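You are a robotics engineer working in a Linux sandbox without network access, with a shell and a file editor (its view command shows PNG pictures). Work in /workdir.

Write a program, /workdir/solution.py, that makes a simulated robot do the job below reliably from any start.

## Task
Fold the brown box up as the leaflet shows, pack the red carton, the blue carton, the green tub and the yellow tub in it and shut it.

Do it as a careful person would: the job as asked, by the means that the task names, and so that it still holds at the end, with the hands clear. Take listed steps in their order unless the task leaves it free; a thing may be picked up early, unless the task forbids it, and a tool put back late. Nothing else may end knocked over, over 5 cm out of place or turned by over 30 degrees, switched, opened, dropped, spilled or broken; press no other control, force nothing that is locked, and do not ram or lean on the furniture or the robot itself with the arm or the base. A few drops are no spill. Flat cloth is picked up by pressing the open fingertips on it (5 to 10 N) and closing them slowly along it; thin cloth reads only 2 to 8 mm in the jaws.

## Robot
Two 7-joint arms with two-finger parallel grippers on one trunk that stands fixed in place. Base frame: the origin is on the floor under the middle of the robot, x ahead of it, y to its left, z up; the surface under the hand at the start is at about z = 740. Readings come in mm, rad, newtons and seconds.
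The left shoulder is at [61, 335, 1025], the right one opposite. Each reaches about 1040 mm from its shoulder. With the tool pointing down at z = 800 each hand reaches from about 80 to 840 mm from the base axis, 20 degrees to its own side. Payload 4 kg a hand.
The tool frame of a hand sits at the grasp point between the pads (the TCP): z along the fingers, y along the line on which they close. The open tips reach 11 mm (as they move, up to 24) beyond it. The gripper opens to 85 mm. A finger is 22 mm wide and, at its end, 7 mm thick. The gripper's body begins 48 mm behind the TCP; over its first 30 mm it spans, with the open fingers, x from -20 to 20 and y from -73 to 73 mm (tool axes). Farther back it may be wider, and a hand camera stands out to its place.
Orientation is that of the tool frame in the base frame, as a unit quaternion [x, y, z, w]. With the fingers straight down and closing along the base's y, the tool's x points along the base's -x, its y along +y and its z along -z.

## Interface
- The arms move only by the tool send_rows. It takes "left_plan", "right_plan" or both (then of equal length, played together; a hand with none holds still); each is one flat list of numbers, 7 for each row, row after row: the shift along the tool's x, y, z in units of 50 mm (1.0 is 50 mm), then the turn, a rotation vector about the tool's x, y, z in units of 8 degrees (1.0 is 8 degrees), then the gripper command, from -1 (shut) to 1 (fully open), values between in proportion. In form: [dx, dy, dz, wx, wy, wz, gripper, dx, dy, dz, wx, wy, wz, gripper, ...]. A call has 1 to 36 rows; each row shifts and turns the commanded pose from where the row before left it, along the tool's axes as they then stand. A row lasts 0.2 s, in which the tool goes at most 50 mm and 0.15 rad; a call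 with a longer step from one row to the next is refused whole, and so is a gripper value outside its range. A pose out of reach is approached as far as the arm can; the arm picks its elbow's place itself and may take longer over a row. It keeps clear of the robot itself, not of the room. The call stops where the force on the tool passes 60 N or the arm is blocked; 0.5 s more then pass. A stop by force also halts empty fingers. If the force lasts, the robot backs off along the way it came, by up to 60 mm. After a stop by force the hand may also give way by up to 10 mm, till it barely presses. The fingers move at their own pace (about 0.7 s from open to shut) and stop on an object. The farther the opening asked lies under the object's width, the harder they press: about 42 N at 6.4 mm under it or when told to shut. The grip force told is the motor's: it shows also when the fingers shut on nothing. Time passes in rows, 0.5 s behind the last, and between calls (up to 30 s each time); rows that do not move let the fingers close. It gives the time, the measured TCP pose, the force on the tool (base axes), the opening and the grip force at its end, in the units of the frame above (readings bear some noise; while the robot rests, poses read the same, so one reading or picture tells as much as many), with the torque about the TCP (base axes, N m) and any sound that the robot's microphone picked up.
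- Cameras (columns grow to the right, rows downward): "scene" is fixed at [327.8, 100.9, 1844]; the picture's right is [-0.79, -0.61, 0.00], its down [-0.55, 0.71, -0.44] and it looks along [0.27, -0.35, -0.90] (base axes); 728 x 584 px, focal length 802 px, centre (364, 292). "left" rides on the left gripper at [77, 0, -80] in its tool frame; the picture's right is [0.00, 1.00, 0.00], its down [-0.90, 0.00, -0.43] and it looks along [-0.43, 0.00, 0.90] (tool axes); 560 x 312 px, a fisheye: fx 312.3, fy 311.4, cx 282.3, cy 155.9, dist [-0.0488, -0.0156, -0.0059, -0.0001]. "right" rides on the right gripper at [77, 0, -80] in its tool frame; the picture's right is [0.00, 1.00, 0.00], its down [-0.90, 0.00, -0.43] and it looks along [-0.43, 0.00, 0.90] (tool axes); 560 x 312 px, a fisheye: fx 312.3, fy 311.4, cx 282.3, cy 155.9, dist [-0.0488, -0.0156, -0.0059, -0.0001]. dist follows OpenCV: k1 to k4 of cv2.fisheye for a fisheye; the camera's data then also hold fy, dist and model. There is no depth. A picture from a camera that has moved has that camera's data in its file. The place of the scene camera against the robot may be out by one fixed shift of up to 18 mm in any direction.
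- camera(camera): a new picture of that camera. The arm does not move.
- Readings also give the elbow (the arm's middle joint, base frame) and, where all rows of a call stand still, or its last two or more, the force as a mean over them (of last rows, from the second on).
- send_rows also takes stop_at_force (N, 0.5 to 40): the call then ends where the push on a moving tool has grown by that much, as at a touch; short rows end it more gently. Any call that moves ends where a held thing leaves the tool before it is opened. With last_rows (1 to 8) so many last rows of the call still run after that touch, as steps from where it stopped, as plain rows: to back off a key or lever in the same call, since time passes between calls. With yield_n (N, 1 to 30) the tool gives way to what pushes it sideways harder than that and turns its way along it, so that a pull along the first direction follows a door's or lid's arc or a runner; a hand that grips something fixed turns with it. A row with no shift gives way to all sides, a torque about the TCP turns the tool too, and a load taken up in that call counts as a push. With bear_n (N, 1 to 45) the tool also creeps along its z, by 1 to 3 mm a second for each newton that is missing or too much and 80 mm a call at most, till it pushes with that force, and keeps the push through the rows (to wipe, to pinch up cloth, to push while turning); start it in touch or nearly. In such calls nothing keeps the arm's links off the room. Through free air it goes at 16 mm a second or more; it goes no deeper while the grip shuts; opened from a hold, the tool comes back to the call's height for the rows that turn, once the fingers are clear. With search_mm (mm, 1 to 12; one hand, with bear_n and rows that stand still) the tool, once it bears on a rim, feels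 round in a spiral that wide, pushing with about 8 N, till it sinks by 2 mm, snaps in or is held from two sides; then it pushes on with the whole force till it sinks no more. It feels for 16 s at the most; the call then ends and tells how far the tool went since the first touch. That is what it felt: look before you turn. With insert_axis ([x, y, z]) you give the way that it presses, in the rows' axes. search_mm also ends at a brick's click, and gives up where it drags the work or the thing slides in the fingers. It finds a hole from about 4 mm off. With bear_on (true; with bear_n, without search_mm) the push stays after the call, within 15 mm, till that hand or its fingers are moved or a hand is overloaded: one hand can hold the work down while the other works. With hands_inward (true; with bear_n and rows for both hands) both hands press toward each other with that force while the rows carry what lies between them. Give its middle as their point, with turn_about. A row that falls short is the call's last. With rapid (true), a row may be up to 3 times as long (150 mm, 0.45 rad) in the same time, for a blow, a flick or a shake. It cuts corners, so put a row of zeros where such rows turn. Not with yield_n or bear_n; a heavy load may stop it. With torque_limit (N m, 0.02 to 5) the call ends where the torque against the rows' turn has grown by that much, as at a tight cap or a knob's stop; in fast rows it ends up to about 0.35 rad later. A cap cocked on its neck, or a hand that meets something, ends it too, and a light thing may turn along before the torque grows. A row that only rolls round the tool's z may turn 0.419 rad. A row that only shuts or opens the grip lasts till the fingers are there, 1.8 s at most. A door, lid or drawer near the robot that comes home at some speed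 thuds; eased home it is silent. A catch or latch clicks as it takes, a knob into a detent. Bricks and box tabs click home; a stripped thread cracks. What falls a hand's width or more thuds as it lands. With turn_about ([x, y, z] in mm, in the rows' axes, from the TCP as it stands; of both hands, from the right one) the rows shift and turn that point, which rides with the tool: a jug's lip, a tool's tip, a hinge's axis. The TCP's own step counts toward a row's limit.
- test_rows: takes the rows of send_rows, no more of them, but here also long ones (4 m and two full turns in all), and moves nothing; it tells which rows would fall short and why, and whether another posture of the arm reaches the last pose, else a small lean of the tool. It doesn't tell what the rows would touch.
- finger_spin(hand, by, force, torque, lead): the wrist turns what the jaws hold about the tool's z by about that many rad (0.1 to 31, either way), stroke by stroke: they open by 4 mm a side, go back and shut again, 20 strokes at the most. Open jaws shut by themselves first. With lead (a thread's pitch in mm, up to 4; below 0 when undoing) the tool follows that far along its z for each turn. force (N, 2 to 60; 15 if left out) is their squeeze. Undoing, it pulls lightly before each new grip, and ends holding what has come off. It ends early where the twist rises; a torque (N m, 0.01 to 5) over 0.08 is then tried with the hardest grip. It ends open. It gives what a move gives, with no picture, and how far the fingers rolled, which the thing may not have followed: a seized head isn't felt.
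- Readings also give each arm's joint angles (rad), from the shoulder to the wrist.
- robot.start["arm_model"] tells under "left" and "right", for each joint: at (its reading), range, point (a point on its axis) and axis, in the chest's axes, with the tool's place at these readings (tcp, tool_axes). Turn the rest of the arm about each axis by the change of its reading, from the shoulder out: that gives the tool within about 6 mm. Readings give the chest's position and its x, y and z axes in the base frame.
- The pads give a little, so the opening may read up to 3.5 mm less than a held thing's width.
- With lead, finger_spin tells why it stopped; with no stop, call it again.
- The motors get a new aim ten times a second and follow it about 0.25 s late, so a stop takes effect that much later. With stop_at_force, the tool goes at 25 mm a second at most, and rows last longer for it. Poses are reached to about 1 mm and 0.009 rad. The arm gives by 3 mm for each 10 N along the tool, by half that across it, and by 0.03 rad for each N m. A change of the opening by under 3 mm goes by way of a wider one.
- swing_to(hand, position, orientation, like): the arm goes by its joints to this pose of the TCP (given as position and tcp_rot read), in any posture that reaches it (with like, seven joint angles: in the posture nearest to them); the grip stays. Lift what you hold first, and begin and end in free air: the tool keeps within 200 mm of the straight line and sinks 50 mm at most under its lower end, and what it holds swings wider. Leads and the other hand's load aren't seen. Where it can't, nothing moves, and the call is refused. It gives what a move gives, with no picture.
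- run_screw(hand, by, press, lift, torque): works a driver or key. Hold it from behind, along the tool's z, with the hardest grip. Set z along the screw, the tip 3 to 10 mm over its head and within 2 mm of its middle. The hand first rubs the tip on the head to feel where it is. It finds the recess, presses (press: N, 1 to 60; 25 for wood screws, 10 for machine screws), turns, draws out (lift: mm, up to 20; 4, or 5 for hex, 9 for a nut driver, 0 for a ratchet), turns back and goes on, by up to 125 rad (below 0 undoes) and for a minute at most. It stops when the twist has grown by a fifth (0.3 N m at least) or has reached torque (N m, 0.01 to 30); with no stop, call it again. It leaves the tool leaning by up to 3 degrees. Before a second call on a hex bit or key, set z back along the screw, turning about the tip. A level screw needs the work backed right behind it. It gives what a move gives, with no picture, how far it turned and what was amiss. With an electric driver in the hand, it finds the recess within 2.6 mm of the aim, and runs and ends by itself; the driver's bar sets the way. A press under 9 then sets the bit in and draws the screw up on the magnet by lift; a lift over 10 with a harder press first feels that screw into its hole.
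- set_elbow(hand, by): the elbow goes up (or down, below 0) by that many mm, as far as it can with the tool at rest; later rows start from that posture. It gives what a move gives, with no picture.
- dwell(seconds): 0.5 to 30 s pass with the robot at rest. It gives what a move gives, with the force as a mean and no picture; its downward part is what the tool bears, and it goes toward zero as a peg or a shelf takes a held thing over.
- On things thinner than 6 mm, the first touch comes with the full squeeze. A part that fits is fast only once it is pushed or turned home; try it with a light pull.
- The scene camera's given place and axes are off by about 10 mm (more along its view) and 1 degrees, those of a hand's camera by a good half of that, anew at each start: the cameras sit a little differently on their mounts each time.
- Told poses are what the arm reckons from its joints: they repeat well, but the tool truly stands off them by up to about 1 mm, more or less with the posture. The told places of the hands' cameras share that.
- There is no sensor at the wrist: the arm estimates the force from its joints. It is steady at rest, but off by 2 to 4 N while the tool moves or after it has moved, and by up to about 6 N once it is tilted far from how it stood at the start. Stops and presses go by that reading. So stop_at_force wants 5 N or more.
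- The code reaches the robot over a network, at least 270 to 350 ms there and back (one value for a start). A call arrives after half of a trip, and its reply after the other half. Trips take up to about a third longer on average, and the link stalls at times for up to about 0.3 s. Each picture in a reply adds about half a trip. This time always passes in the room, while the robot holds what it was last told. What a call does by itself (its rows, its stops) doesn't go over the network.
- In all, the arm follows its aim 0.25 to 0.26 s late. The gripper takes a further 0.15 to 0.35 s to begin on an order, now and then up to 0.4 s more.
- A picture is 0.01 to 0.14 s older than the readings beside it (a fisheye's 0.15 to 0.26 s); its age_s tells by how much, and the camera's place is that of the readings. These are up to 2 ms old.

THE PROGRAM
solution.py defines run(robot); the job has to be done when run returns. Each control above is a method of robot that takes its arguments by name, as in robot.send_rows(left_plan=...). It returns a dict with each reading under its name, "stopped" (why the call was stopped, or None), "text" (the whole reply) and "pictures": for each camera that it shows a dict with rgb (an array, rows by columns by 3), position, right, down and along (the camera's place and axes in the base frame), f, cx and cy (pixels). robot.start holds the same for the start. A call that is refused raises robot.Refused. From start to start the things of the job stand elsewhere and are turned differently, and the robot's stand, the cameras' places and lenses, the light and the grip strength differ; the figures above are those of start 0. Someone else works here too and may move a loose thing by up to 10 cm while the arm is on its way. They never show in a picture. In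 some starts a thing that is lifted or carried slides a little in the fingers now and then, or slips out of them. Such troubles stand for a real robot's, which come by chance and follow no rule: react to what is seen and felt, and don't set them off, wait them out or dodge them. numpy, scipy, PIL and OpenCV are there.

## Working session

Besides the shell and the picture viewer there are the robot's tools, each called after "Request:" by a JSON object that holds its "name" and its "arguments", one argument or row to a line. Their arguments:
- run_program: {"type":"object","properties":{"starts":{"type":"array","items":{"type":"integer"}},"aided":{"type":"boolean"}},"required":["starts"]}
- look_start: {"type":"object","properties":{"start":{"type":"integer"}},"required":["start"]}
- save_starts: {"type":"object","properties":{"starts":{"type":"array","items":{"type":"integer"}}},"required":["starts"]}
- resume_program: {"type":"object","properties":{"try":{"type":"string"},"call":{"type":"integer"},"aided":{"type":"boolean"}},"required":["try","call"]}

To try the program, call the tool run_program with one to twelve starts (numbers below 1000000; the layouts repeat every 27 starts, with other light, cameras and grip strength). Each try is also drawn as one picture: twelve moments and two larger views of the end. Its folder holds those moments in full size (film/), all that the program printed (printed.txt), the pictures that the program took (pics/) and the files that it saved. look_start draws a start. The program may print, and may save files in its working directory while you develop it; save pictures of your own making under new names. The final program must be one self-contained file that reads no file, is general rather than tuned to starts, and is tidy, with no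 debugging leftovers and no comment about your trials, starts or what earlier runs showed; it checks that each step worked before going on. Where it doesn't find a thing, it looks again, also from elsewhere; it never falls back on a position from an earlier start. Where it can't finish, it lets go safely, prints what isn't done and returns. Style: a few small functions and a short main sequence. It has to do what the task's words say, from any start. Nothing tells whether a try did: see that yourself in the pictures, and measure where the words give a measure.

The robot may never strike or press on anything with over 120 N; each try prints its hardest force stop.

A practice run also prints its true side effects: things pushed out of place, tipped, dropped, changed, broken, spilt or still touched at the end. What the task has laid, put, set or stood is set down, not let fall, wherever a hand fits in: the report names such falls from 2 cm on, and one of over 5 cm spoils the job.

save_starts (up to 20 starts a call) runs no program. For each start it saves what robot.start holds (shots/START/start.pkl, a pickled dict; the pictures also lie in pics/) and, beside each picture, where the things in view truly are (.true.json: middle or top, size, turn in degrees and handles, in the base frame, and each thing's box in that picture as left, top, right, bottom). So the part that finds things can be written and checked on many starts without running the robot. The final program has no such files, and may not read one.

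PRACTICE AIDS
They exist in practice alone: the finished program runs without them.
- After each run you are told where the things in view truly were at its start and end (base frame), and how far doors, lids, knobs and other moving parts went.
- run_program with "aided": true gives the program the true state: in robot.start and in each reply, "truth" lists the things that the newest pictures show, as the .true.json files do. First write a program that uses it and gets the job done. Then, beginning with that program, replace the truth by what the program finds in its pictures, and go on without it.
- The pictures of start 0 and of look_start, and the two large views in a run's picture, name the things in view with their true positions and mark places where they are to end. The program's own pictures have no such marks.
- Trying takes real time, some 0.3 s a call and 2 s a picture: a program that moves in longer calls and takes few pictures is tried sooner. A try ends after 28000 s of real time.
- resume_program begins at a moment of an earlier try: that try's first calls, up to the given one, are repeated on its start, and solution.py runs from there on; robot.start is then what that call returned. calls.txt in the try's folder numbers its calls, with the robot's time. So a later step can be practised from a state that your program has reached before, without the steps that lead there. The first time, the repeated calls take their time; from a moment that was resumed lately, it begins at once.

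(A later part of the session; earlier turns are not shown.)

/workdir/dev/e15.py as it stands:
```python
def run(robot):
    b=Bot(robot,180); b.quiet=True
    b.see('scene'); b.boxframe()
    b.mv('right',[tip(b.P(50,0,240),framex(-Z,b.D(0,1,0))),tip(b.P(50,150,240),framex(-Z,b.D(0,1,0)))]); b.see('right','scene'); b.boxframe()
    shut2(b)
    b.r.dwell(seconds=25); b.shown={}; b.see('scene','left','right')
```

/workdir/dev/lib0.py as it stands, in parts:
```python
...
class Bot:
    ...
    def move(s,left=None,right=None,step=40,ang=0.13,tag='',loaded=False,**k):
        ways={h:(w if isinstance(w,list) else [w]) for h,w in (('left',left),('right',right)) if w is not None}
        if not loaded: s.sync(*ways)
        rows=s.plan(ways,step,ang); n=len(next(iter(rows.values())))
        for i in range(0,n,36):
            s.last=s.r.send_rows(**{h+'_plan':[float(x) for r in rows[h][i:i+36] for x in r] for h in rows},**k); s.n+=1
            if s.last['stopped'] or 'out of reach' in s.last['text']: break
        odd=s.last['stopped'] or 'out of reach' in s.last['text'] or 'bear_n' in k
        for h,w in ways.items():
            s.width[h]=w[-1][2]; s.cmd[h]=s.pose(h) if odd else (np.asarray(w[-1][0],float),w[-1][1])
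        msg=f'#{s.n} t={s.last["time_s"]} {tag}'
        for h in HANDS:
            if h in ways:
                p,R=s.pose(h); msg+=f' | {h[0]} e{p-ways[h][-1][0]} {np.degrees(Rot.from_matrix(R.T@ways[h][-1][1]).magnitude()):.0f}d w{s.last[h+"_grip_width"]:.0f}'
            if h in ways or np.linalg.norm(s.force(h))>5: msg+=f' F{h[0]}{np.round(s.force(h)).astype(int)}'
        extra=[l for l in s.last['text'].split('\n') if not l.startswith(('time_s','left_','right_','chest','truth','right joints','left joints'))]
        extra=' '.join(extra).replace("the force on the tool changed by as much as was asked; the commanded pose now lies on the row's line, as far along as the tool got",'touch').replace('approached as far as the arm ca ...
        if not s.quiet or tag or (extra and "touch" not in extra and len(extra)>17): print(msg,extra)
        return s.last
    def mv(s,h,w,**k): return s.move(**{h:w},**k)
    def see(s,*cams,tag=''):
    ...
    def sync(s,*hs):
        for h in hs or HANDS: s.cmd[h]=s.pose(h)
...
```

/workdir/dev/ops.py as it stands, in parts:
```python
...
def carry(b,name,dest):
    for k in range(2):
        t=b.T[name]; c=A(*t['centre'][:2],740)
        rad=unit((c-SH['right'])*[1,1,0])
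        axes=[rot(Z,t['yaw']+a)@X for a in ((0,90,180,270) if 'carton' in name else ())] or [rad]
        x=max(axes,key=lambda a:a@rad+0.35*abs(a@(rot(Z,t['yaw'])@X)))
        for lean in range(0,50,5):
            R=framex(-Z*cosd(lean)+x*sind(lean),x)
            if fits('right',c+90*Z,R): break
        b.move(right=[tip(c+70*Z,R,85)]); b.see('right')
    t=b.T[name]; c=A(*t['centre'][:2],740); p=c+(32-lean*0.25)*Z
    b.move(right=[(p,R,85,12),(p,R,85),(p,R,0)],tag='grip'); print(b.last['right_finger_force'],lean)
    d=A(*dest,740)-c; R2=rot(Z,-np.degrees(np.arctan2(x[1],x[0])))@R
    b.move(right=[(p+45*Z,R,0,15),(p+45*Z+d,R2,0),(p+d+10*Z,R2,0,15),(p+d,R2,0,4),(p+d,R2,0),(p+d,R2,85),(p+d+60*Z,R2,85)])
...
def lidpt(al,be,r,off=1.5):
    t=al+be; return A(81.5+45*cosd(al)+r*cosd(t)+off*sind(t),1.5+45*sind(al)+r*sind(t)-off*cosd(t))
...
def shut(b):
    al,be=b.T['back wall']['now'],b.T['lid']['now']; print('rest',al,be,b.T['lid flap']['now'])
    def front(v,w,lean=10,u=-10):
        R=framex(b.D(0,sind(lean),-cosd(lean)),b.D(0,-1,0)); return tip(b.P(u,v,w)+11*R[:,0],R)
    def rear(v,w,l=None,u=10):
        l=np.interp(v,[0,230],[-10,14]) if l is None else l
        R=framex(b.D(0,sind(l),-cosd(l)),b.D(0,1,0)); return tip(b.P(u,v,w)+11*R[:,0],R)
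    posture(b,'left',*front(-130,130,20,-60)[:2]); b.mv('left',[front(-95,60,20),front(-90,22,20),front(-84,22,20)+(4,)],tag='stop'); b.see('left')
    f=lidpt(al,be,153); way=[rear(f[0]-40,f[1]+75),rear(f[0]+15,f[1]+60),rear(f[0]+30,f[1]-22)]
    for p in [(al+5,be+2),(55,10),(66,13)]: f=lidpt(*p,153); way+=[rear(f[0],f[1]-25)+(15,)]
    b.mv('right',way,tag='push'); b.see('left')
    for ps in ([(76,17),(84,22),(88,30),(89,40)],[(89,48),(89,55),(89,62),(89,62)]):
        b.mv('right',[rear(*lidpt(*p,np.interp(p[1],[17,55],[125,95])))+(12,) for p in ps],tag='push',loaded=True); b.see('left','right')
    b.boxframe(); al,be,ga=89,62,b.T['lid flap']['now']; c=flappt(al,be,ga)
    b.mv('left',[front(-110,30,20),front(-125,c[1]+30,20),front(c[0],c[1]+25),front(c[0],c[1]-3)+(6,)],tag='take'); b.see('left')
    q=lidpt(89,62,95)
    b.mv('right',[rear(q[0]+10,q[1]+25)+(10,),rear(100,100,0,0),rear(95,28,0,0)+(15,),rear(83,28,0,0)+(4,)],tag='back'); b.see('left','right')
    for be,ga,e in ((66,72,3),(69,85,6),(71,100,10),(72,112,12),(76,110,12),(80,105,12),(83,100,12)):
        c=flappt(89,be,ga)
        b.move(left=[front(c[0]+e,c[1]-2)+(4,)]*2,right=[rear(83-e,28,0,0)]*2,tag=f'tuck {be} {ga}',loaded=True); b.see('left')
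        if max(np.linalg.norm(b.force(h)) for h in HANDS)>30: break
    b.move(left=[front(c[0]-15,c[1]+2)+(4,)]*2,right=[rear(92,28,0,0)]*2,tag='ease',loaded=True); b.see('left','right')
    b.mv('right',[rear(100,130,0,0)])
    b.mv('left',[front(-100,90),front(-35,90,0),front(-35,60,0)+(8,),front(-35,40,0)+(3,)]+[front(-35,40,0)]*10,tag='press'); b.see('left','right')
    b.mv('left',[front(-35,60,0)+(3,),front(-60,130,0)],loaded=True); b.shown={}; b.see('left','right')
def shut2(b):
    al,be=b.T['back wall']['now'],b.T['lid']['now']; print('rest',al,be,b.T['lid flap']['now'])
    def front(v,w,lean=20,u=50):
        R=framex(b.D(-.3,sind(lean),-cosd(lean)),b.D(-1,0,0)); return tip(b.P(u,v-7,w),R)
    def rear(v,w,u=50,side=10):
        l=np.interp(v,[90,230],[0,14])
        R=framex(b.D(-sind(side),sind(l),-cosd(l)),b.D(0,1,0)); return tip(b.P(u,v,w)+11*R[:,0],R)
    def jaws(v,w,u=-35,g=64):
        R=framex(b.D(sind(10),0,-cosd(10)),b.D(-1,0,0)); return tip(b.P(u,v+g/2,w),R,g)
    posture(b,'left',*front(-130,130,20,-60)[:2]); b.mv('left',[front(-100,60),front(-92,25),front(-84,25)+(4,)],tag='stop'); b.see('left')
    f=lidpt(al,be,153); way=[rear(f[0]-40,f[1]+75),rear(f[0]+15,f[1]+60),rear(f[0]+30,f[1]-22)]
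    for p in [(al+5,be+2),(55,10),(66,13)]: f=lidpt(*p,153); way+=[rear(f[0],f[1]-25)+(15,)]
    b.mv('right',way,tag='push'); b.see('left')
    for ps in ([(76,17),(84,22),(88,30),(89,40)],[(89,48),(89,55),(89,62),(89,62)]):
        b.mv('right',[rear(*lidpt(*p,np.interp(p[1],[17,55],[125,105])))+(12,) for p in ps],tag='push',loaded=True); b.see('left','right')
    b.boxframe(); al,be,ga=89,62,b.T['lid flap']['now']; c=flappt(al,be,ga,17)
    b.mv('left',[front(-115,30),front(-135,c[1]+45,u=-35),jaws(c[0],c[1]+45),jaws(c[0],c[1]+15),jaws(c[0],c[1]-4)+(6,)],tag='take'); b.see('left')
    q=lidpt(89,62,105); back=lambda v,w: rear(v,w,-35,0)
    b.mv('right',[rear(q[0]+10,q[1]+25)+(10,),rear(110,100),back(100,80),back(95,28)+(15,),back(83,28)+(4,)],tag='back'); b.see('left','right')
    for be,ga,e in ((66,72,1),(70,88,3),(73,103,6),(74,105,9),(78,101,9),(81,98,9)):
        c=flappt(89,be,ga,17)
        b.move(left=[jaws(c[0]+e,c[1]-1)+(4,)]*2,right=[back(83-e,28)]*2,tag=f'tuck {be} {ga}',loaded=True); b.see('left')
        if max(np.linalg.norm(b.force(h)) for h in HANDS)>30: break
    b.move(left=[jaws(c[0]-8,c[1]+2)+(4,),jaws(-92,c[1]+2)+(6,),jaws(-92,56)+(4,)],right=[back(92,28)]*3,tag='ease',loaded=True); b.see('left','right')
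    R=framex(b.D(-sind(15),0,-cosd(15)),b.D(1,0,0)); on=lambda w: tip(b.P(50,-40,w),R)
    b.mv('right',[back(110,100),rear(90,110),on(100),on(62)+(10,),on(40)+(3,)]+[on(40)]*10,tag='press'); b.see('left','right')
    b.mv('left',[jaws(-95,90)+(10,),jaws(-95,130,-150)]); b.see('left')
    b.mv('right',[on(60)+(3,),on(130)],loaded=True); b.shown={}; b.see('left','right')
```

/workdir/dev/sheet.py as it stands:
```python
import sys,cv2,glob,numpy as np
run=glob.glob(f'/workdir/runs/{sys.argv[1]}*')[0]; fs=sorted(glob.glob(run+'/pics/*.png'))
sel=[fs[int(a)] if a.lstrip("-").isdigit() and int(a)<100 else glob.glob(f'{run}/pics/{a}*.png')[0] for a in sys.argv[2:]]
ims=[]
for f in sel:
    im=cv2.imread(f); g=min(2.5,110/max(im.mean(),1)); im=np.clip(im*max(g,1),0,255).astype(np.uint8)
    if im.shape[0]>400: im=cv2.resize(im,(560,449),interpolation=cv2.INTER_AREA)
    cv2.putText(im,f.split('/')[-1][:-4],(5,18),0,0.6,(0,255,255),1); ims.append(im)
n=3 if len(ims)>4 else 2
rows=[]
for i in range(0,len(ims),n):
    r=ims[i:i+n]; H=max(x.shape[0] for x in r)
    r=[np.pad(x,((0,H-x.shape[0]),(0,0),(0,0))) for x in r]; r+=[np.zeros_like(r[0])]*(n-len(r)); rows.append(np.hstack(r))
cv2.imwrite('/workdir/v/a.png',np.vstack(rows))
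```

Request:
{"name": "resume_program", "arguments": {
  "try": "045_start0",
  "call": 180,
  "aided": true
}}

```text
start 0: the program ran to its end; ended at 526 s after 48 calls; force stops 0; side effects: ox box on the floor; picture: runs/047_start0/film.png
truly, at the start (base frame, mm): brown box middle [587.0, -235.0, 741.0], turned -82.0 degrees; red carton middle [726.0, 82.0, 756.0], turned -54.0 degrees; brown box inside top [589.0, -235.0, 743.0], turned -82.0 degrees; blue carton middle [640.0, -41.0, 756.0], turned 77.0 degrees; green tub middle [454.0, -489.0, 756.0], turned 27.0 degrees; yellow tub middle [631.0, -500.0, 756.0], turned 78.0 degrees; brown box right front ear middle [499.0, -368.0, 741.0], turned to -0.0 degrees (shut 90.0, open 0.0); brown box right side middle [605.0, -353.0, 741.0], turned to 0.0 degrees (shut 90.0, open 0.0); pivot pin middle [707.0, 462.0, 749.0], turned -90.0 degrees; brown box front wall middle [484.0, -250.0, 741.0], turned to -0.0 degrees (shut 90.0, open 0.0); brown box wall top middle [458.0, -254.0, 741.0], turned to -0.0 degrees (shut 90.0, open 0.0); brown box inner wall middle [433.0, -258.0, 741.0], turned to 0.0 degrees (shut 90.0, open 0.0); ball knob middle [715.0, 392.0, 754.0], turned -90.0 degrees; brown box right back ear middle [707.0, -337.0, 741.0], turned to 0.0 degrees (shut 90.0, open 0.0); red lever middle [775.0, 517.0, 756.0], turned -93.0 degrees; brown box back wall middle [690.0, -220.0, 741.0], turned to -0.0 degrees (shut 90.0, open 0.0)
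truly, at the end (base frame, mm): brown box middle [425.0, -203.0, 1.0], turned -120.0 degrees; red carton middle [660.0, -641.0, 756.0], turned -90.0 degrees; brown box inside top [426.0, -204.0, 3.0], turned -120.0 degrees; blue carton middle [532.0, -621.0, 756.0], turned 0.0 degrees; green tub middle [454.0, -489.0, 756.0], turned 27.0 degrees; yellow tub middle [631.0, -500.0, 756.0], turned 78.0 degrees
truly, parts that move: brown box right front ear turns from 90 (shut) to 0 (open) degrees: -0 at the start, -0 to -0 on the way, -0 at the end; brown box right side turns from 90 (shut) to 0 (open) degrees: 0 at the start, 0 to 90.7 on the way, 90 at the end; brown box front wall turns from 90 (shut) to 0 (open) degrees: -0 at the start, -0 to 89.4 on the way, 89.4 at the end; brown box wall top turns from 90 (shut) to 0 (open) degrees: -0 at the start, -0 to 91.4 on the way, 91.3 at the end; brown box inner wall turns from 90 (shut) to 0 (open) degrees: 0 at the start, 0 to 87.8 on the way, 87.8 at the end; brown box right back ear turns from 90 (shut) to 0 (open) degrees: 0 at the start, 0 to 85.6 on the way, 85.1 at the end; brown box back wall turns from 90 (shut) to 0 (open) degrees: -0 at the start, -0.2 to 81.8 on the way, 33.6 at the end; brown box left side turns from 90 (shut) to 0 (open) degrees: 90.7 at the start, 90.6 to 90.7 on the way, 90.6 at the end
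#181  seen: b_wall=35 f_wall=89 i_wall=88 lb_ear=87 lf_ear=90 ll_wing=100 l_side=91 _lid=5 rb_ear=85 w_top=91 ([497.0, -175.0, 741.0], -86.0, 0)
#184  seen: l_flap=56 rl_wing=100 ([497.0, -175.0, 741.0], -86.0, 0)
rest 35.2 4.8 55.7
posture [1.464, 0.857, 0.473, 1.215, 0.079, 1.288, -2.834]
#186 t=440.6 stop | l e[-49.6  95.2  98.1] 0d w0 Fl[0 0 2] left hand out of reach, : row 1 (row 1: the arm would meet the other arm; short by 20.0 mm and 0.0 rad)
#187  seen: r_side=90 ([497.0, -175.0, 741.0], -86.0, 0)
#188 t=445.5 push | r e[ 0.2 -0.2  1. ] 0d w0 Fr[0 0 0] 
#189  seen: _lid=7 ([432.0, -162.0, 741.0], -94.0, 0)
#190 t=449.2 push | r e[ 0.6 -0.2  0.5] 0d w0 Fr[1 1 1] 
#192  seen: b_wall=34 _lid=4 l_flap=48 ([426.0, -222.0, 81.0], -120.0, 52)
#193 t=452.4 push | r e[ 0.8 -0.2 -0.2] 0d w0 Fr[ 0  1 -1] 
#195  seen:  ([425.0, -203.0, 1.0], -120.0, 0)
#196 t=457.9 take | l e[ 0.1  0.3 -0.9] 0d w64 Fl[2 0 2] 
#197  seen:  ([425.0, -203.0, 1.0], -120.0, 0)
#198 t=464.0 back | r e[-0.7  0.1 -0.7] 0d w0 Fr[0 0 0] 
#200  seen:  ([425.0, -203.0, 1.0], -120.0, 0)
#201 t=466.9 tuck 66 72 | l e[-0.1  0.3 -0.9] 0d w64 Fl[2 0 3] | r e[ 0.4 -0.5 -0.7] 0d w0 Fr[0 1 0] 
#202  seen:  ([425.0, -203.0, 1.0], -120.0, 0)
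#203 t=469.2 tuck 70 88 | l e[-0.1  0.1 -0.6] 0d w64 Fl[1 0 2] | r e[ 0.2 -0.2 -0.4] 0d w0 Fr[-1  1  0] 
#204  seen:  ([425.0, -203.0, 1.0], -120.0, 0)
#205 t=471.3 tuck 73 103 | l e[-0.7 -0.   0. ] 1d w64 Fl[-2  1  3] | r e[ 0.5 -1.4 -1.1] 0d w0 Fr[ 2 -1 -2] 
#206  seen:  ([425.0, -203.0, 1.0], -120.0, 0)
#207 t=473.2 tuck 74 105 | l e[-2.5 -0.5  1.4] 1d w65 Fl[-5  4  6] | r e[ 2.3 -3.5 -1.7] 1d w0 Fr[ 5 -3 -4] 
#208  seen:  ([425.0, -203.0, 1.0], -120.0, 0)
#209 t=475.3 tuck 78 101 | l e[-1.9 -0.5  0.6] 1d w64 Fl[-3  2  4] | r e[ 1.6 -2.5 -1.5] 1d w0 Fr[ 4 -2 -4] 
#210  seen:  ([425.0, -203.0, 1.0], -120.0, 0)
#211 t=477.4 tuck 81 98 | l e[-1.4 -0.7  0.8] 1d w64 Fl[-2  2  4] | r e[ 1.5 -2.2 -1.2] 1d w0 Fr[ 4 -1 -4] 
#212  seen:  ([425.0, -203.0, 1.0], -120.0, 0)
#213 t=480.5 ease | l e[-0.3 -0.5 -1.3] 0d w64 Fl[1 0 2] | r e[ 0.2 -0.2 -0.1] 0d w0 Fr[0 1 0] 
#215  seen:  ([425.0, -203.0, 1.0], -120.0, 0)
#217 t=491.0 press | r e[-0.3 -1.  -0.9] 0d w0 Fr[0 1 0] 
#219  seen:  ([425.0, -203.0, 1.0], -120.0, 0)
#221  seen:  ([425.0, -203.0, 1.0], -120.0, 0)
#224  seen:  ([425.0, -203.0, 1.0], -120.0, 0)
#227  seen:  ([425.0, -203.0, 1.0], -120.0, 0)
```

```bash
cd /workdir; head -12 runs/047_start0/printed.txt | cut -c1-220;  ls runs/047_start0/pics/*.png | xargs -n1 basename | tr '\n' ' '
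```

```text
#181  seen: b_wall=35 f_wall=89 i_wall=88 lb_ear=87 lf_ear=90 ll_wing=100 l_side=91 _lid=5 rb_ear=85 w_top=91 ([497.0, -175.0, 741.0], -86.0, 0)
#184  seen: l_flap=56 rl_wing=100 ([497.0, -175.0, 741.0], -86.0, 0)
rest 35.2 4.8 55.7
posture [1.464, 0.857, 0.473, 1.215, 0.079, 1.288, -2.834]
#186 t=440.6 stop | l e[-49.6  95.2  98.1] 0d w0 Fl[0 0 2] left hand out of reach, : row 1 (row 1: the arm would meet the other arm; short by 20.0 mm and 0.0 rad)
#187  seen: r_side=90 ([497.0, -175.0, 741.0], -86.0, 0)
#188 t=445.5 push | r e[ 0.2 -0.2  1. ] 0d w0 Fr[0 0 0] 
#189  seen: _lid=7 ([432.0, -162.0, 741.0], -94.0, 0)
#190 t=449.2 push | r e[ 0.6 -0.2  0.5] 0d w0 Fr[1 1 1] 
#192  seen: b_wall=34 _lid=4 l_flap=48 ([426.0, -222.0, 81.0], -120.0, 52)
#193 t=452.4 push | r e[ 0.8 -0.2 -0.2] 0d w0 Fr[ 0  1 -1] 
#195  seen:  ([425.0, -203.0, 1.0], -120.0, 0)
226_scene.png 227_scene.png 229_right.png 230_scene.png 233_left.png 235_left.png 237_left.png 238_right.png 240_left.png 241_right.png 243_left.png 246_left.png 247_right.png 249_left.png 251_left.png 253_left.png 255_left.png 257_left.png 259_left.png 261_left.png 262_right.png 266_left.png 267_right.png 269_left.png 271_left.png 272_right.png 275_scene.png 276_left.png 277_right.png 
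```

```bash
cd /workdir/dev; sed -i 's/R=framex(b.D(-.3,sind(lean),-cosd(lean)),b.D(-1,0,0))/R=framex(b.D(.3,sind(lean),-cosd(lean)),b.D(-1,0,0))/' ops.py
python - <<'EOF'
s=open('/workdir/dev/lib0.py').read()
s=s.replace("        return s.last\n    def mv","        if ('out of reach' in s.last['text'] or (s.last['stopped'] and 'stop_at_force' not in k)): raise RuntimeError(msg+extra)\n        return s.last\n    def mv")
open('/workdir/dev/lib0.py','w').write(s)
EOF
cat lib0.py ops.py e15.py > ../solution.py
```

```text
(no output)
```

Request:
{"name": "resume_program", "arguments": {
  "try": "045_start0",
  "call": 180,
  "aided": true
}}

```text
start 0: the program crashed; ended at 480 s after 33 calls; force stops 0; side effects: ox box lid is still touched; picture: runs/048_start0/film.png
truly, at the start (base frame, mm): brown box middle [587.0, -235.0, 741.0], turned -82.0 degrees; red carton middle [726.0, 82.0, 756.0], turned -54.0 degrees; brown box inside top [589.0, -235.0, 743.0], turned -82.0 degrees; blue carton middle [640.0, -41.0, 756.0], turned 77.0 degrees; green tub middle [454.0, -489.0, 756.0], turned 27.0 degrees; yellow tub middle [631.0, -500.0, 756.0], turned 78.0 degrees; brown box right front ear middle [499.0, -368.0, 741.0], turned to -0.0 degrees (shut 90.0, open 0.0); brown box right side middle [605.0, -353.0, 741.0], turned to 0.0 degrees (shut 90.0, open 0.0); pivot pin middle [707.0, 462.0, 749.0], turned -90.0 degrees; brown box front wall middle [484.0, -250.0, 741.0], turned to -0.0 degrees (shut 90.0, open 0.0); brown box wall top middle [458.0, -254.0, 741.0], turned to -0.0 degrees (shut 90.0, open 0.0); brown box inner wall middle [433.0, -258.0, 741.0], turned to 0.0 degrees (shut 90.0, open 0.0); ball knob middle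 [715.0, 392.0, 754.0], turned -90.0 degrees; brown box right back ear middle [707.0, -337.0, 741.0], turned to 0.0 degrees (shut 90.0, open 0.0); red lever middle [775.0, 517.0, 756.0], turned -93.0 degrees; brown box back wall middle [690.0, -220.0, 741.0], turned to -0.0 degrees (shut 90.0, open 0.0)
truly, at the end (base frame, mm): brown box middle [495.0, -176.0, 741.0], turned -89.0 degrees; red carton middle [660.0, -641.0, 756.0], turned -90.0 degrees; blue carton middle [532.0, -621.0, 756.0], turned 0.0 degrees; green tub middle [454.0, -489.0, 756.0], turned 27.0 degrees; yellow tub middle [631.0, -500.0, 756.0], turned 78.0 degrees; brown box left back ear middle [572.0, -105.0, 764.0], turned to 89.4 degrees (shut 90.0, open 0.0); brown box back wall middle [577.0, -175.0, 764.0], turned to 86.8 degrees (shut 90.0, open 0.0); brown box lid flap middle [425.0, -177.0, 781.0], turned to 89.6 degrees (shut 90.0, open 0.0); brown box wall top middle [416.0, -177.0, 786.0], turned to 91.3 degrees (shut 90.0, open 0.0); brown box lid middle [502.0, -176.0, 793.0], turned to 88.4 degrees (shut 90.0, open 0.0); brown box inner wall middle [420.0, -177.0, 764.0], turned to 87.8 degrees (shut 90.0, open 0.0); brown box left lid wing middle [497.0, -87.0, 776.0], turned to 99.8 degrees (shut 90.0, open 0.0); brown box front wall middle [413.0, -177.0, 764.0], turned to 89.3 degrees (shut 90.0, open 0.0); brown box left side middle [494.0, -80.0, 764.0], turned to 90.6 degrees (shut 90.0, open 0.0); brown box right side middle [495.0, -273.0, 764.0], turned to 90.0 degrees (shut 90.0, open 0.0)
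truly, parts that move: brown box right front ear turns from 90 (shut) to 0 (open) degrees: -0 at the start, -0 to -0 on the way, -0 at the end; brown box right side turns from 90 (shut) to 0 (open) degrees: 0 at the start, 0 to 90 on the way, 90 at the end; brown box front wall turns from 90 (shut) to 0 (open) degrees: -0 at the start, -0 to 89.4 on the way, 89.3 at the end; brown box wall top turns from 90 (shut) to 0 (open) degrees: -0 at the start, -0 to 91.3 on the way, 91.3 at the end; brown box inner wall turns from 90 (shut) to 0 (open) degrees: 0 at the start, 0 to 87.8 on the way, 87.8 at the end; brown box right back ear turns from 90 (shut) to 0 (open) degrees: 0 at the start, 0 to 90 on the way, 89.3 at the end; brown box back wall turns from 90 (shut) to 0 (open) degrees: -0 at the start, -0 to 90.6 on the way, 86.8 at the end; brown box left side turns from 90 (shut) to 0 (open) degrees: 90.6 at the start, 90.6 to 90.6 on the way, 90.6 at the end
#198 t=462.8 back | r e[0.1 0.9 0.1] 0d w0 Fr[0 0 1] 
#200  seen: lb_ear=90 ([491.0, -177.0, 741.0], -91.0, 0)
#201 t=466.0 tuck 66 72 | l e[-0.5  0.1  0.9] 0d w65 Fl[-2 -2  5] | r e[ 1.1 -0.2  0.1] 0d w0 Fr[2 1 1] 
#202  seen: _lid=68 l_flap=55 ([497.0, -178.0, 741.0], -92.0, 0)
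#203 t=468.3 tuck 70 88 | l e[-3.2 -0.5  0.3] 0d w65 Fl[-6  0  4] | r e[ 2.9 -0.4  0.2] 0d w0 Fr[6 1 1] 
#204  seen: _lid=73 l_flap=75 ([497.0, -178.0, 741.0], -92.0, 0)
#205 t=470.4 tuck 73 103 | l e[-7.4 -2.5  0.3] 1d w66 Fl[-10  -1   4] | r e[ 6.  -0.1  0.9] 1d w0 Fr[11  1  0] 
#206  seen: b_wall=89 _lid=76 l_flap=89 ([497.0, -179.0, 742.0], -91.0, 0)
#207 t=472.3 tuck 74 105 | l e[-10.4  -3.6   0. ] 1d w66 Fl[-14  -1   5] | r e[ 8.4 -0.1  1. ] 1d w0 Fr[14  2  0] 
#208  seen: l_flap=95 ([497.0, -180.0, 742.0], -91.0, 0)
#209 t=474.9 tuck 78 101 | l e[-9.1 -4.7  2.9] 1d w66 Fl[-13  -2   8] | r e[ 8.1 -0.   0.2] 1d w0 Fr[15  2  0] 
#210  seen: _lid=80 l_flap=97 ([497.0, -180.0, 741.0], -90.0, 0)
#211 t=477.5 tuck 81 98 | l e[-8.  -5.   6.8] 1d w66 Fl[-14  -1  14] | r e[ 8.3 -0.1  0.2] 1d w0 Fr[16  2  0] 
#212  seen: _lid=82 l_flap=98 ([497.0, -181.0, 741.0], -90.0, 0)
#213 t=480.0 ease | l e[18.1  1.5  1.9] 0d w75 Fl[2 0 2] | r e[-2.3  0.2 -0.4] 0d w0 Fr[0 2 0] stopped in row 6 (left hand): the held thing left the tool; the commanded pose is now the measured one
Traceback (most recent call last):
  File "solution.py", line 371, in run
    shut2(b)
    ~~~~~^^^
  File "solution.py", line 362, in shut2
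    b.move(left=[jaws(c[0]-8,c[1]+2)+(4,),jaws(-92,c[1]+2)+(6,),jaws(-92,56)+(4,)],right=[back(92,28)]*3,tag='ease',loaded=True); b.see('left','right')
    ~~~~~~^^^^^^^^^^^^^^^^^^^^^^^^^^^^^^^^^^^^^^^^^^^^^^^^^^^^^^^^^^^^^^^^^^^^^^^^^^^^^^^^^^^^^^^^^^^^^^^^^^^^^^^^^^^^^^^^^^^^^^
  File "solution.py", line 58, in move
    if ('out of reach' in s.last['text'] or (s.last['stopped'] and 'stop_at_force' not in k)): raise RuntimeError(msg+extra)
                                                                                               ^^^^^^^^^^^^^^^^^^^^^^^^^^^^^
RuntimeError: #213 t=480.0 ease | l e[18.1  1.5  1.9] 0d w75 Fl[2 0 2] | r e[-2.3  0.2 -0.4] 0d w0 Fr[0 2 0]stopped in row 6 (left hand): the held thing left the tool; the commanded pose is now the measured one
```

```bash
cd /workdir; head -12 runs/048_start0/printed.txt | cut -c1-220;  ls runs/048_start0/pics/*.png | xargs -n1 basename | tr '\n' ' '
```

```text
#181  seen: b_wall=35 f_wall=89 i_wall=88 lb_ear=87 ll_wing=100 l_side=91 _lid=5 rb_ear=85 r_side=90 w_top=91 ([497.0, -175.0, 741.0], -86.0, 0)
#184  seen: l_flap=56 rl_wing=100 ([497.0, -175.0, 741.0], -86.0, 0)
rest 35.2 4.8 55.7
posture [1.656, 0.572, 0.792, 1.925, -0.6, 0.419, -2.119]
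#186 t=441.8 stop | l e[-1.1  0.4  0.1] 0d w0 Fl[0 0 2] 
#187  seen:  ([499.0, -175.0, 741.0], -86.0, 0)
#188 t=446.7 push | r e[0.3 0.1 0.3] 0d w0 Fr[1 1 0] 
#189  seen: _lid=10 rb_ear=88 ([498.0, -174.0, 743.0], -87.0, 1)
#190 t=450.5 push | r e[0.9 0.9 0.7] 0d w0 Fr[1 0 1] 
#192  seen: b_wall=91 _lid=37 rb_ear=90 ([498.0, -176.0, 742.0], -88.0, 0)
#193 t=453.6 push | r e[2.9 0.7 3.1] 0d w0 Fr[2 0 7] 
#195  seen: _lid=58 l_flap=22 ([499.0, -176.0, 741.0], -88.0, 0)
227_scene.png 228_scene.png 230_right.png 231_scene.png 234_left.png 236_left.png 238_left.png 239_right.png 241_left.png 242_right.png 244_left.png 247_left.png 248_right.png 250_left.png 252_left.png 254_left.png 256_left.png 258_left.png 260_left.png 
```

```bash
cd /workdir; python dev/sheet.py 048 234 236 238 241 244 250 254 260 247;  cd dev; python - <<'EOF'
s=open('ops.py').read()
s=s.replace("""    for ps in ([(76,17),(84,22),(88,30),(89,40)],[(89,48),(89,55),(89,62),(89,62)]):
        b.mv('right',[rear(*lidpt(*p,np.interp(p[1],[17,55],[125,105])))+(12,) for p in ps],tag='push',loaded=True); b.see('left','right')
""","""    for ps in ([(76,17),(84,22),(87,30),(87,40)],[(87,48),(87,55),(87,64),(87,64)]):
        b.mv('right',[rear(*lidpt(*p,np.interp(p[1],[17,55],[125,105])))+(12,) for p in ps],tag='push',loaded=True); b.see('left','right')
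        if ps[0][1]<20: b.mv('left',[front(-125,35),front(-130,90,u=-150),jaws(-90,170,-170)]); b.see('left')
""")
s=s.replace("b.mv('left',[front(-115,30),front(-135,c[1]+45,u=-35),jaws(c[0],c[1]+45),","b.mv('left',[jaws(c[0],c[1]+45),")
s=s.replace("""    b.move(left=[jaws(c[0]-8,c[1]+2)+(4,),jaws(-92,c[1]+2)+(6,),jaws(-92,56)+(4,)],right=[back(92,28)]*3,tag='ease',loaded=True); b.see('left','right')
""","""    for k in range(2):
        try: b.move(left=[jaws(c[0]-8,c[1]+2)+(4,),jaws(-92,c[1]+2)+(6,),jaws(-92,56)+(4,)][k:],right=[back(92,28)]*3,tag='ease',loaded=True); break
        except RuntimeError as e: print(e); b.sync()
    b.see('left','right')
""")
open('ops.py','w').write(s)
EOF
cat lib0.py ops.py e15.py > ../solution.py
```

```text
(no output)
```

View /workdir/v/a.png

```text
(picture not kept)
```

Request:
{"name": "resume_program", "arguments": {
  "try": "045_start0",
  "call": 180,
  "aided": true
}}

```text
start 0: the program ran to its end; ended at 531 s after 50 calls; force stops 0; side effects: ox box on the floor; picture: runs/049_start0/film.png
truly, at the start (base frame, mm): brown box middle [587.0, -235.0, 741.0], turned -82.0 degrees; red carton middle [726.0, 82.0, 756.0], turned -54.0 degrees; brown box inside top [589.0, -235.0, 743.0], turned -82.0 degrees; blue carton middle [640.0, -41.0, 756.0], turned 77.0 degrees; green tub middle [454.0, -489.0, 756.0], turned 27.0 degrees; yellow tub middle [631.0, -500.0, 756.0], turned 78.0 degrees; brown box right front ear middle [499.0, -368.0, 741.0], turned to -0.0 degrees (shut 90.0, open 0.0); brown box right side middle [605.0, -353.0, 741.0], turned to 0.0 degrees (shut 90.0, open 0.0); pivot pin middle [707.0, 462.0, 749.0], turned -90.0 degrees; brown box front wall middle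 [484.0, -250.0, 741.0], turned to -0.0 degrees (shut 90.0, open 0.0); brown box wall top middle [458.0, -254.0, 741.0], turned to -0.0 degrees (shut 90.0, open 0.0); brown box inner wall middle [433.0, -258.0, 741.0], turned to 0.0 degrees (shut 90.0, open 0.0); ball knob middle [715.0, 392.0, 754.0], turned -90.0 degrees; brown box right back ear middle [707.0, -337.0, 741.0], turned to 0.0 degrees (shut 90.0, open 0.0); red lever middle [775.0, 517.0, 756.0], turned -93.0 degrees; brown box back wall middle [690.0, -220.0, 741.0], turned to -0.0 degrees (shut 90.0, open 0.0)
truly, at the end (base frame, mm): brown box middle [340.0, -119.0, 25.0], turned -70.0 degrees; red carton middle [660.0, -641.0, 756.0], turned -90.0 degrees; brown box inside top [342.0, -118.0, 25.0], turned -70.0 degrees; blue carton middle [532.0, -621.0, 756.0], turned 0.0 degrees; green tub middle [454.0, -489.0, 756.0], turned 27.0 degrees; yellow tub middle [631.0, -500.0, 756.0], turned 78.0 degrees
truly, parts that move: brown box right front ear turns from 90 (shut) to 0 (open) degrees: -0 at the start, -0 to -0 on the way, -0 at the end; brown box right side turns from 90 (shut) to 0 (open) degrees: 0 at the start, 0 to 90 on the way, 90 at the end; brown box front wall turns from 90 (shut) to 0 (open) degrees: -0 at the start, -0 to 89.4 on the way, 89.4 at the end; brown box wall top turns from 90 (shut) to 0 (open) degrees: -0 at the start, -0 to 91.3 on the way, 91.2 at the end; brown box inner wall turns from 90 (shut) to 0 (open) degrees: 0 at the start, 0 to 87.9 on the way, 87.9 at the end; brown box right back ear turns from 90 (shut) to 0 (open) degrees: 0 at the start, 0 to 90 on the way, 86.4 at the end; brown box back wall turns from 90 (shut) to 0 (open) degrees: -0 at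 the start, -0 to 90.6 on the way, 44.8 at the end; brown box left side turns from 90 (shut) to 0 (open) degrees: 90.6 at the start, 90.6 to 90.6 on the way, 90.6 at the end
#181  seen: b_wall=35 f_wall=89 i_wall=88 lb_ear=87 ll_wing=100 l_side=91 _lid=5 rb_ear=85 r_side=90 w_top=91 ([497.0, -175.0, 741.0], -86.0, 0)
#184  seen: l_flap=56 rl_wing=100 ([497.0, -175.0, 741.0], -86.0, 0)
rest 35.2 4.8 55.7
posture [1.653, 0.567, 0.785, 1.93, -0.593, 0.41, -2.126]
#186 t=441.8 stop | l e[ 0.3 -0.6  0.1] 0d w0 Fl[ 0 -1  2] 
#187  seen:  ([499.0, -174.0, 741.0], -86.0, 0)
#188 t=446.7 push | r e[0.8 0.5 0.3] 0d w0 Fr[1 1 0] 
#189  seen: _lid=10 rb_ear=88 ([500.0, -174.0, 743.0], -87.0, 1)
#190 t=450.4 push | r e[0.1 0.1 0.4] 0d w0 Fr[1 0 1] 
#192  seen: b_wall=91 _lid=35 rb_ear=90 ([500.0, -175.0, 741.0], -87.0, 0)
#194  seen: b_wall=50 _lid=16 rb_ear=87 ([368.0, -124.0, 741.0], -111.0, 0)
#195 t=458.2 push | r e[ 0.4  0.1 -0.1] 0d w0 Fr[0 1 0] 
#197  seen:  ([346.0, -115.0, 41.0], -71.0, 29)
#198 t=462.5 take | l e[0.  1.  1.5] 0d w64 Fl[1 0 2] 
#199  seen:  ([340.0, -119.0, 25.0], -70.0, 16)
#200 t=469.4 back | r e[-0.9  0.   0.5] 0d w0 Fr[0 1 0] 
#202  seen:  ([340.0, -119.0, 25.0], -70.0, 16)
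#203 t=471.9 tuck 66 72 | l e[1.  1.1 1.4] 0d w64 Fl[ 0 -1  2] | r e[0.3 0.1 0.6] 0d w0 Fr[0 1 0] 
#204  seen:  ([340.0, -119.0, 25.0], -70.0, 16)
#205 t=474.2 tuck 70 88 | l e[0.2 1.2 1.1] 0d w64 Fl[2 0 1] | r e[-0.4  0.1  0.7] 1d w0 Fr[0 1 0] 
#206  seen:  ([340.0, -119.0, 25.0], -70.0, 16)
#207 t=476.2 tuck 73 103 | l e[-1.2  0.2  2.3] 0d w64 Fl[-2 -1  3] | r e[1.6 0.5 0.7] 1d w0 Fr[ 4  2 -1] 
#208  seen:  ([340.0, -119.0, 25.0], -70.0, 16)
#209 t=478.1 tuck 74 105 | l e[-3.5 -1.2  3.1] 1d w64 Fl[-6 -2  6] | r e[ 3.  -0.1  0. ] 1d w0 Fr[ 7  3 -3] 
#210  seen:  ([340.0, -119.0, 25.0], -70.0, 16)
#211 t=480.2 tuck 78 101 | l e[-2.5 -0.9  2.4] 1d w64 Fl[-4 -2  6] | r e[ 2.1  0.2 -0.4] 1d w0 Fr[ 6  4 -3] 
#212  seen:  ([340.0, -119.0, 25.0], -70.0, 16)
#213 t=482.3 tuck 81 98 | l e[-1.6 -0.6  3.4] 1d w64 Fl[-3 -2  6] | r e[ 1.8  0.5 -0.2] 0d w0 Fr[ 5  3 -3] 
#214  seen:  ([340.0, -119.0, 25.0], -70.0, 16)
#215 t=485.4 ease | l e[0.9 0.8 1. ] 0d w64 Fl[2 0 2] | r e[-0.1  0.1  1.2] 0d w0 Fr[0 1 0] 
#217  seen:  ([340.0, -119.0, 25.0], -70.0, 16)
#219 t=496.0 press | r e[-0.   0.5 -0.8] 0d w0 Fr[0 1 0] 
#221  seen:  ([340.0, -119.0, 25.0], -70.0, 16)
#223  seen:  ([340.0, -119.0, 25.0], -70.0, 16)
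#226  seen:  ([340.0, -119.0, 25.0], -70.0, 16)
#229  seen:  ([340.0, -119.0, 25.0], -70.0, 16)
```

```bash
cd /workdir; head -22 runs/049_start0/printed.txt | cut -c1-220;  ls runs/049_start0/pics/*.png | xargs -n1 basename | tr '\n' ' '
```

```text
#181  seen: b_wall=35 f_wall=89 i_wall=88 lb_ear=87 ll_wing=100 l_side=91 _lid=5 rb_ear=85 r_side=90 w_top=91 ([497.0, -175.0, 741.0], -86.0, 0)
#184  seen: l_flap=56 rl_wing=100 ([497.0, -175.0, 741.0], -86.0, 0)
rest 35.2 4.8 55.7
posture [1.653, 0.567, 0.785, 1.93, -0.593, 0.41, -2.126]
#186 t=441.8 stop | l e[ 0.3 -0.6  0.1] 0d w0 Fl[ 0 -1  2] 
#187  seen:  ([499.0, -174.0, 741.0], -86.0, 0)
#188 t=446.7 push | r e[0.8 0.5 0.3] 0d w0 Fr[1 1 0] 
#189  seen: _lid=10 rb_ear=88 ([500.0, -174.0, 743.0], -87.0, 1)
#190 t=450.4 push | r e[0.1 0.1 0.4] 0d w0 Fr[1 0 1] 
#192  seen: b_wall=91 _lid=35 rb_ear=90 ([500.0, -175.0, 741.0], -87.0, 0)
#194  seen: b_wall=50 _lid=16 rb_ear=87 ([368.0, -124.0, 741.0], -111.0, 0)
#195 t=458.2 push | r e[ 0.4  0.1 -0.1] 0d w0 Fr[0 1 0] 
#197  seen:  ([346.0, -115.0, 41.0], -71.0, 29)
#198 t=462.5 take | l e[0.  1.  1.5] 0d w64 Fl[1 0 2] 
#199  seen:  ([340.0, -119.0, 25.0], -70.0, 16)
#200 t=469.4 back | r e[-0.9  0.   0.5] 0d w0 Fr[0 1 0] 
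#202  seen:  ([340.0, -119.0, 25.0], -70.0, 16)
#203 t=471.9 tuck 66 72 | l e[1.  1.1 1.4] 0d w64 Fl[ 0 -1  2] | r e[0.3 0.1 0.6] 0d w0 Fr[0 1 0] 
#204  seen:  ([340.0, -119.0, 25.0], -70.0, 16)
#205 t=474.2 tuck 70 88 | l e[0.2 1.2 1.1] 0d w64 Fl[2 0 1] | r e[-0.4  0.1  0.7] 1d w0 Fr[0 1 0] 
#206  seen:  ([340.0, -119.0, 25.0], -70.0, 16)
#207 t=476.2 tuck 73 103 | l e[-1.2  0.2  2.3] 0d w64 Fl[-2 -1  3] | r e[1.6 0.5 0.7] 1d w0 Fr[ 4  2 -1] 
227_scene.png 228_scene.png 230_right.png 231_scene.png 234_left.png 236_left.png 238_left.png 239_right.png 241_left.png 243_left.png 245_right.png 247_left.png 249_left.png 250_right.png 252_left.png 254_left.png 256_left.png 258_left.png 260_left.png 262_left.png 265_left.png 266_right.png 269_left.png 270_right.png 272_left.png 274_left.png 275_right.png 278_scene.png 279_left.png 280_right.png 
```

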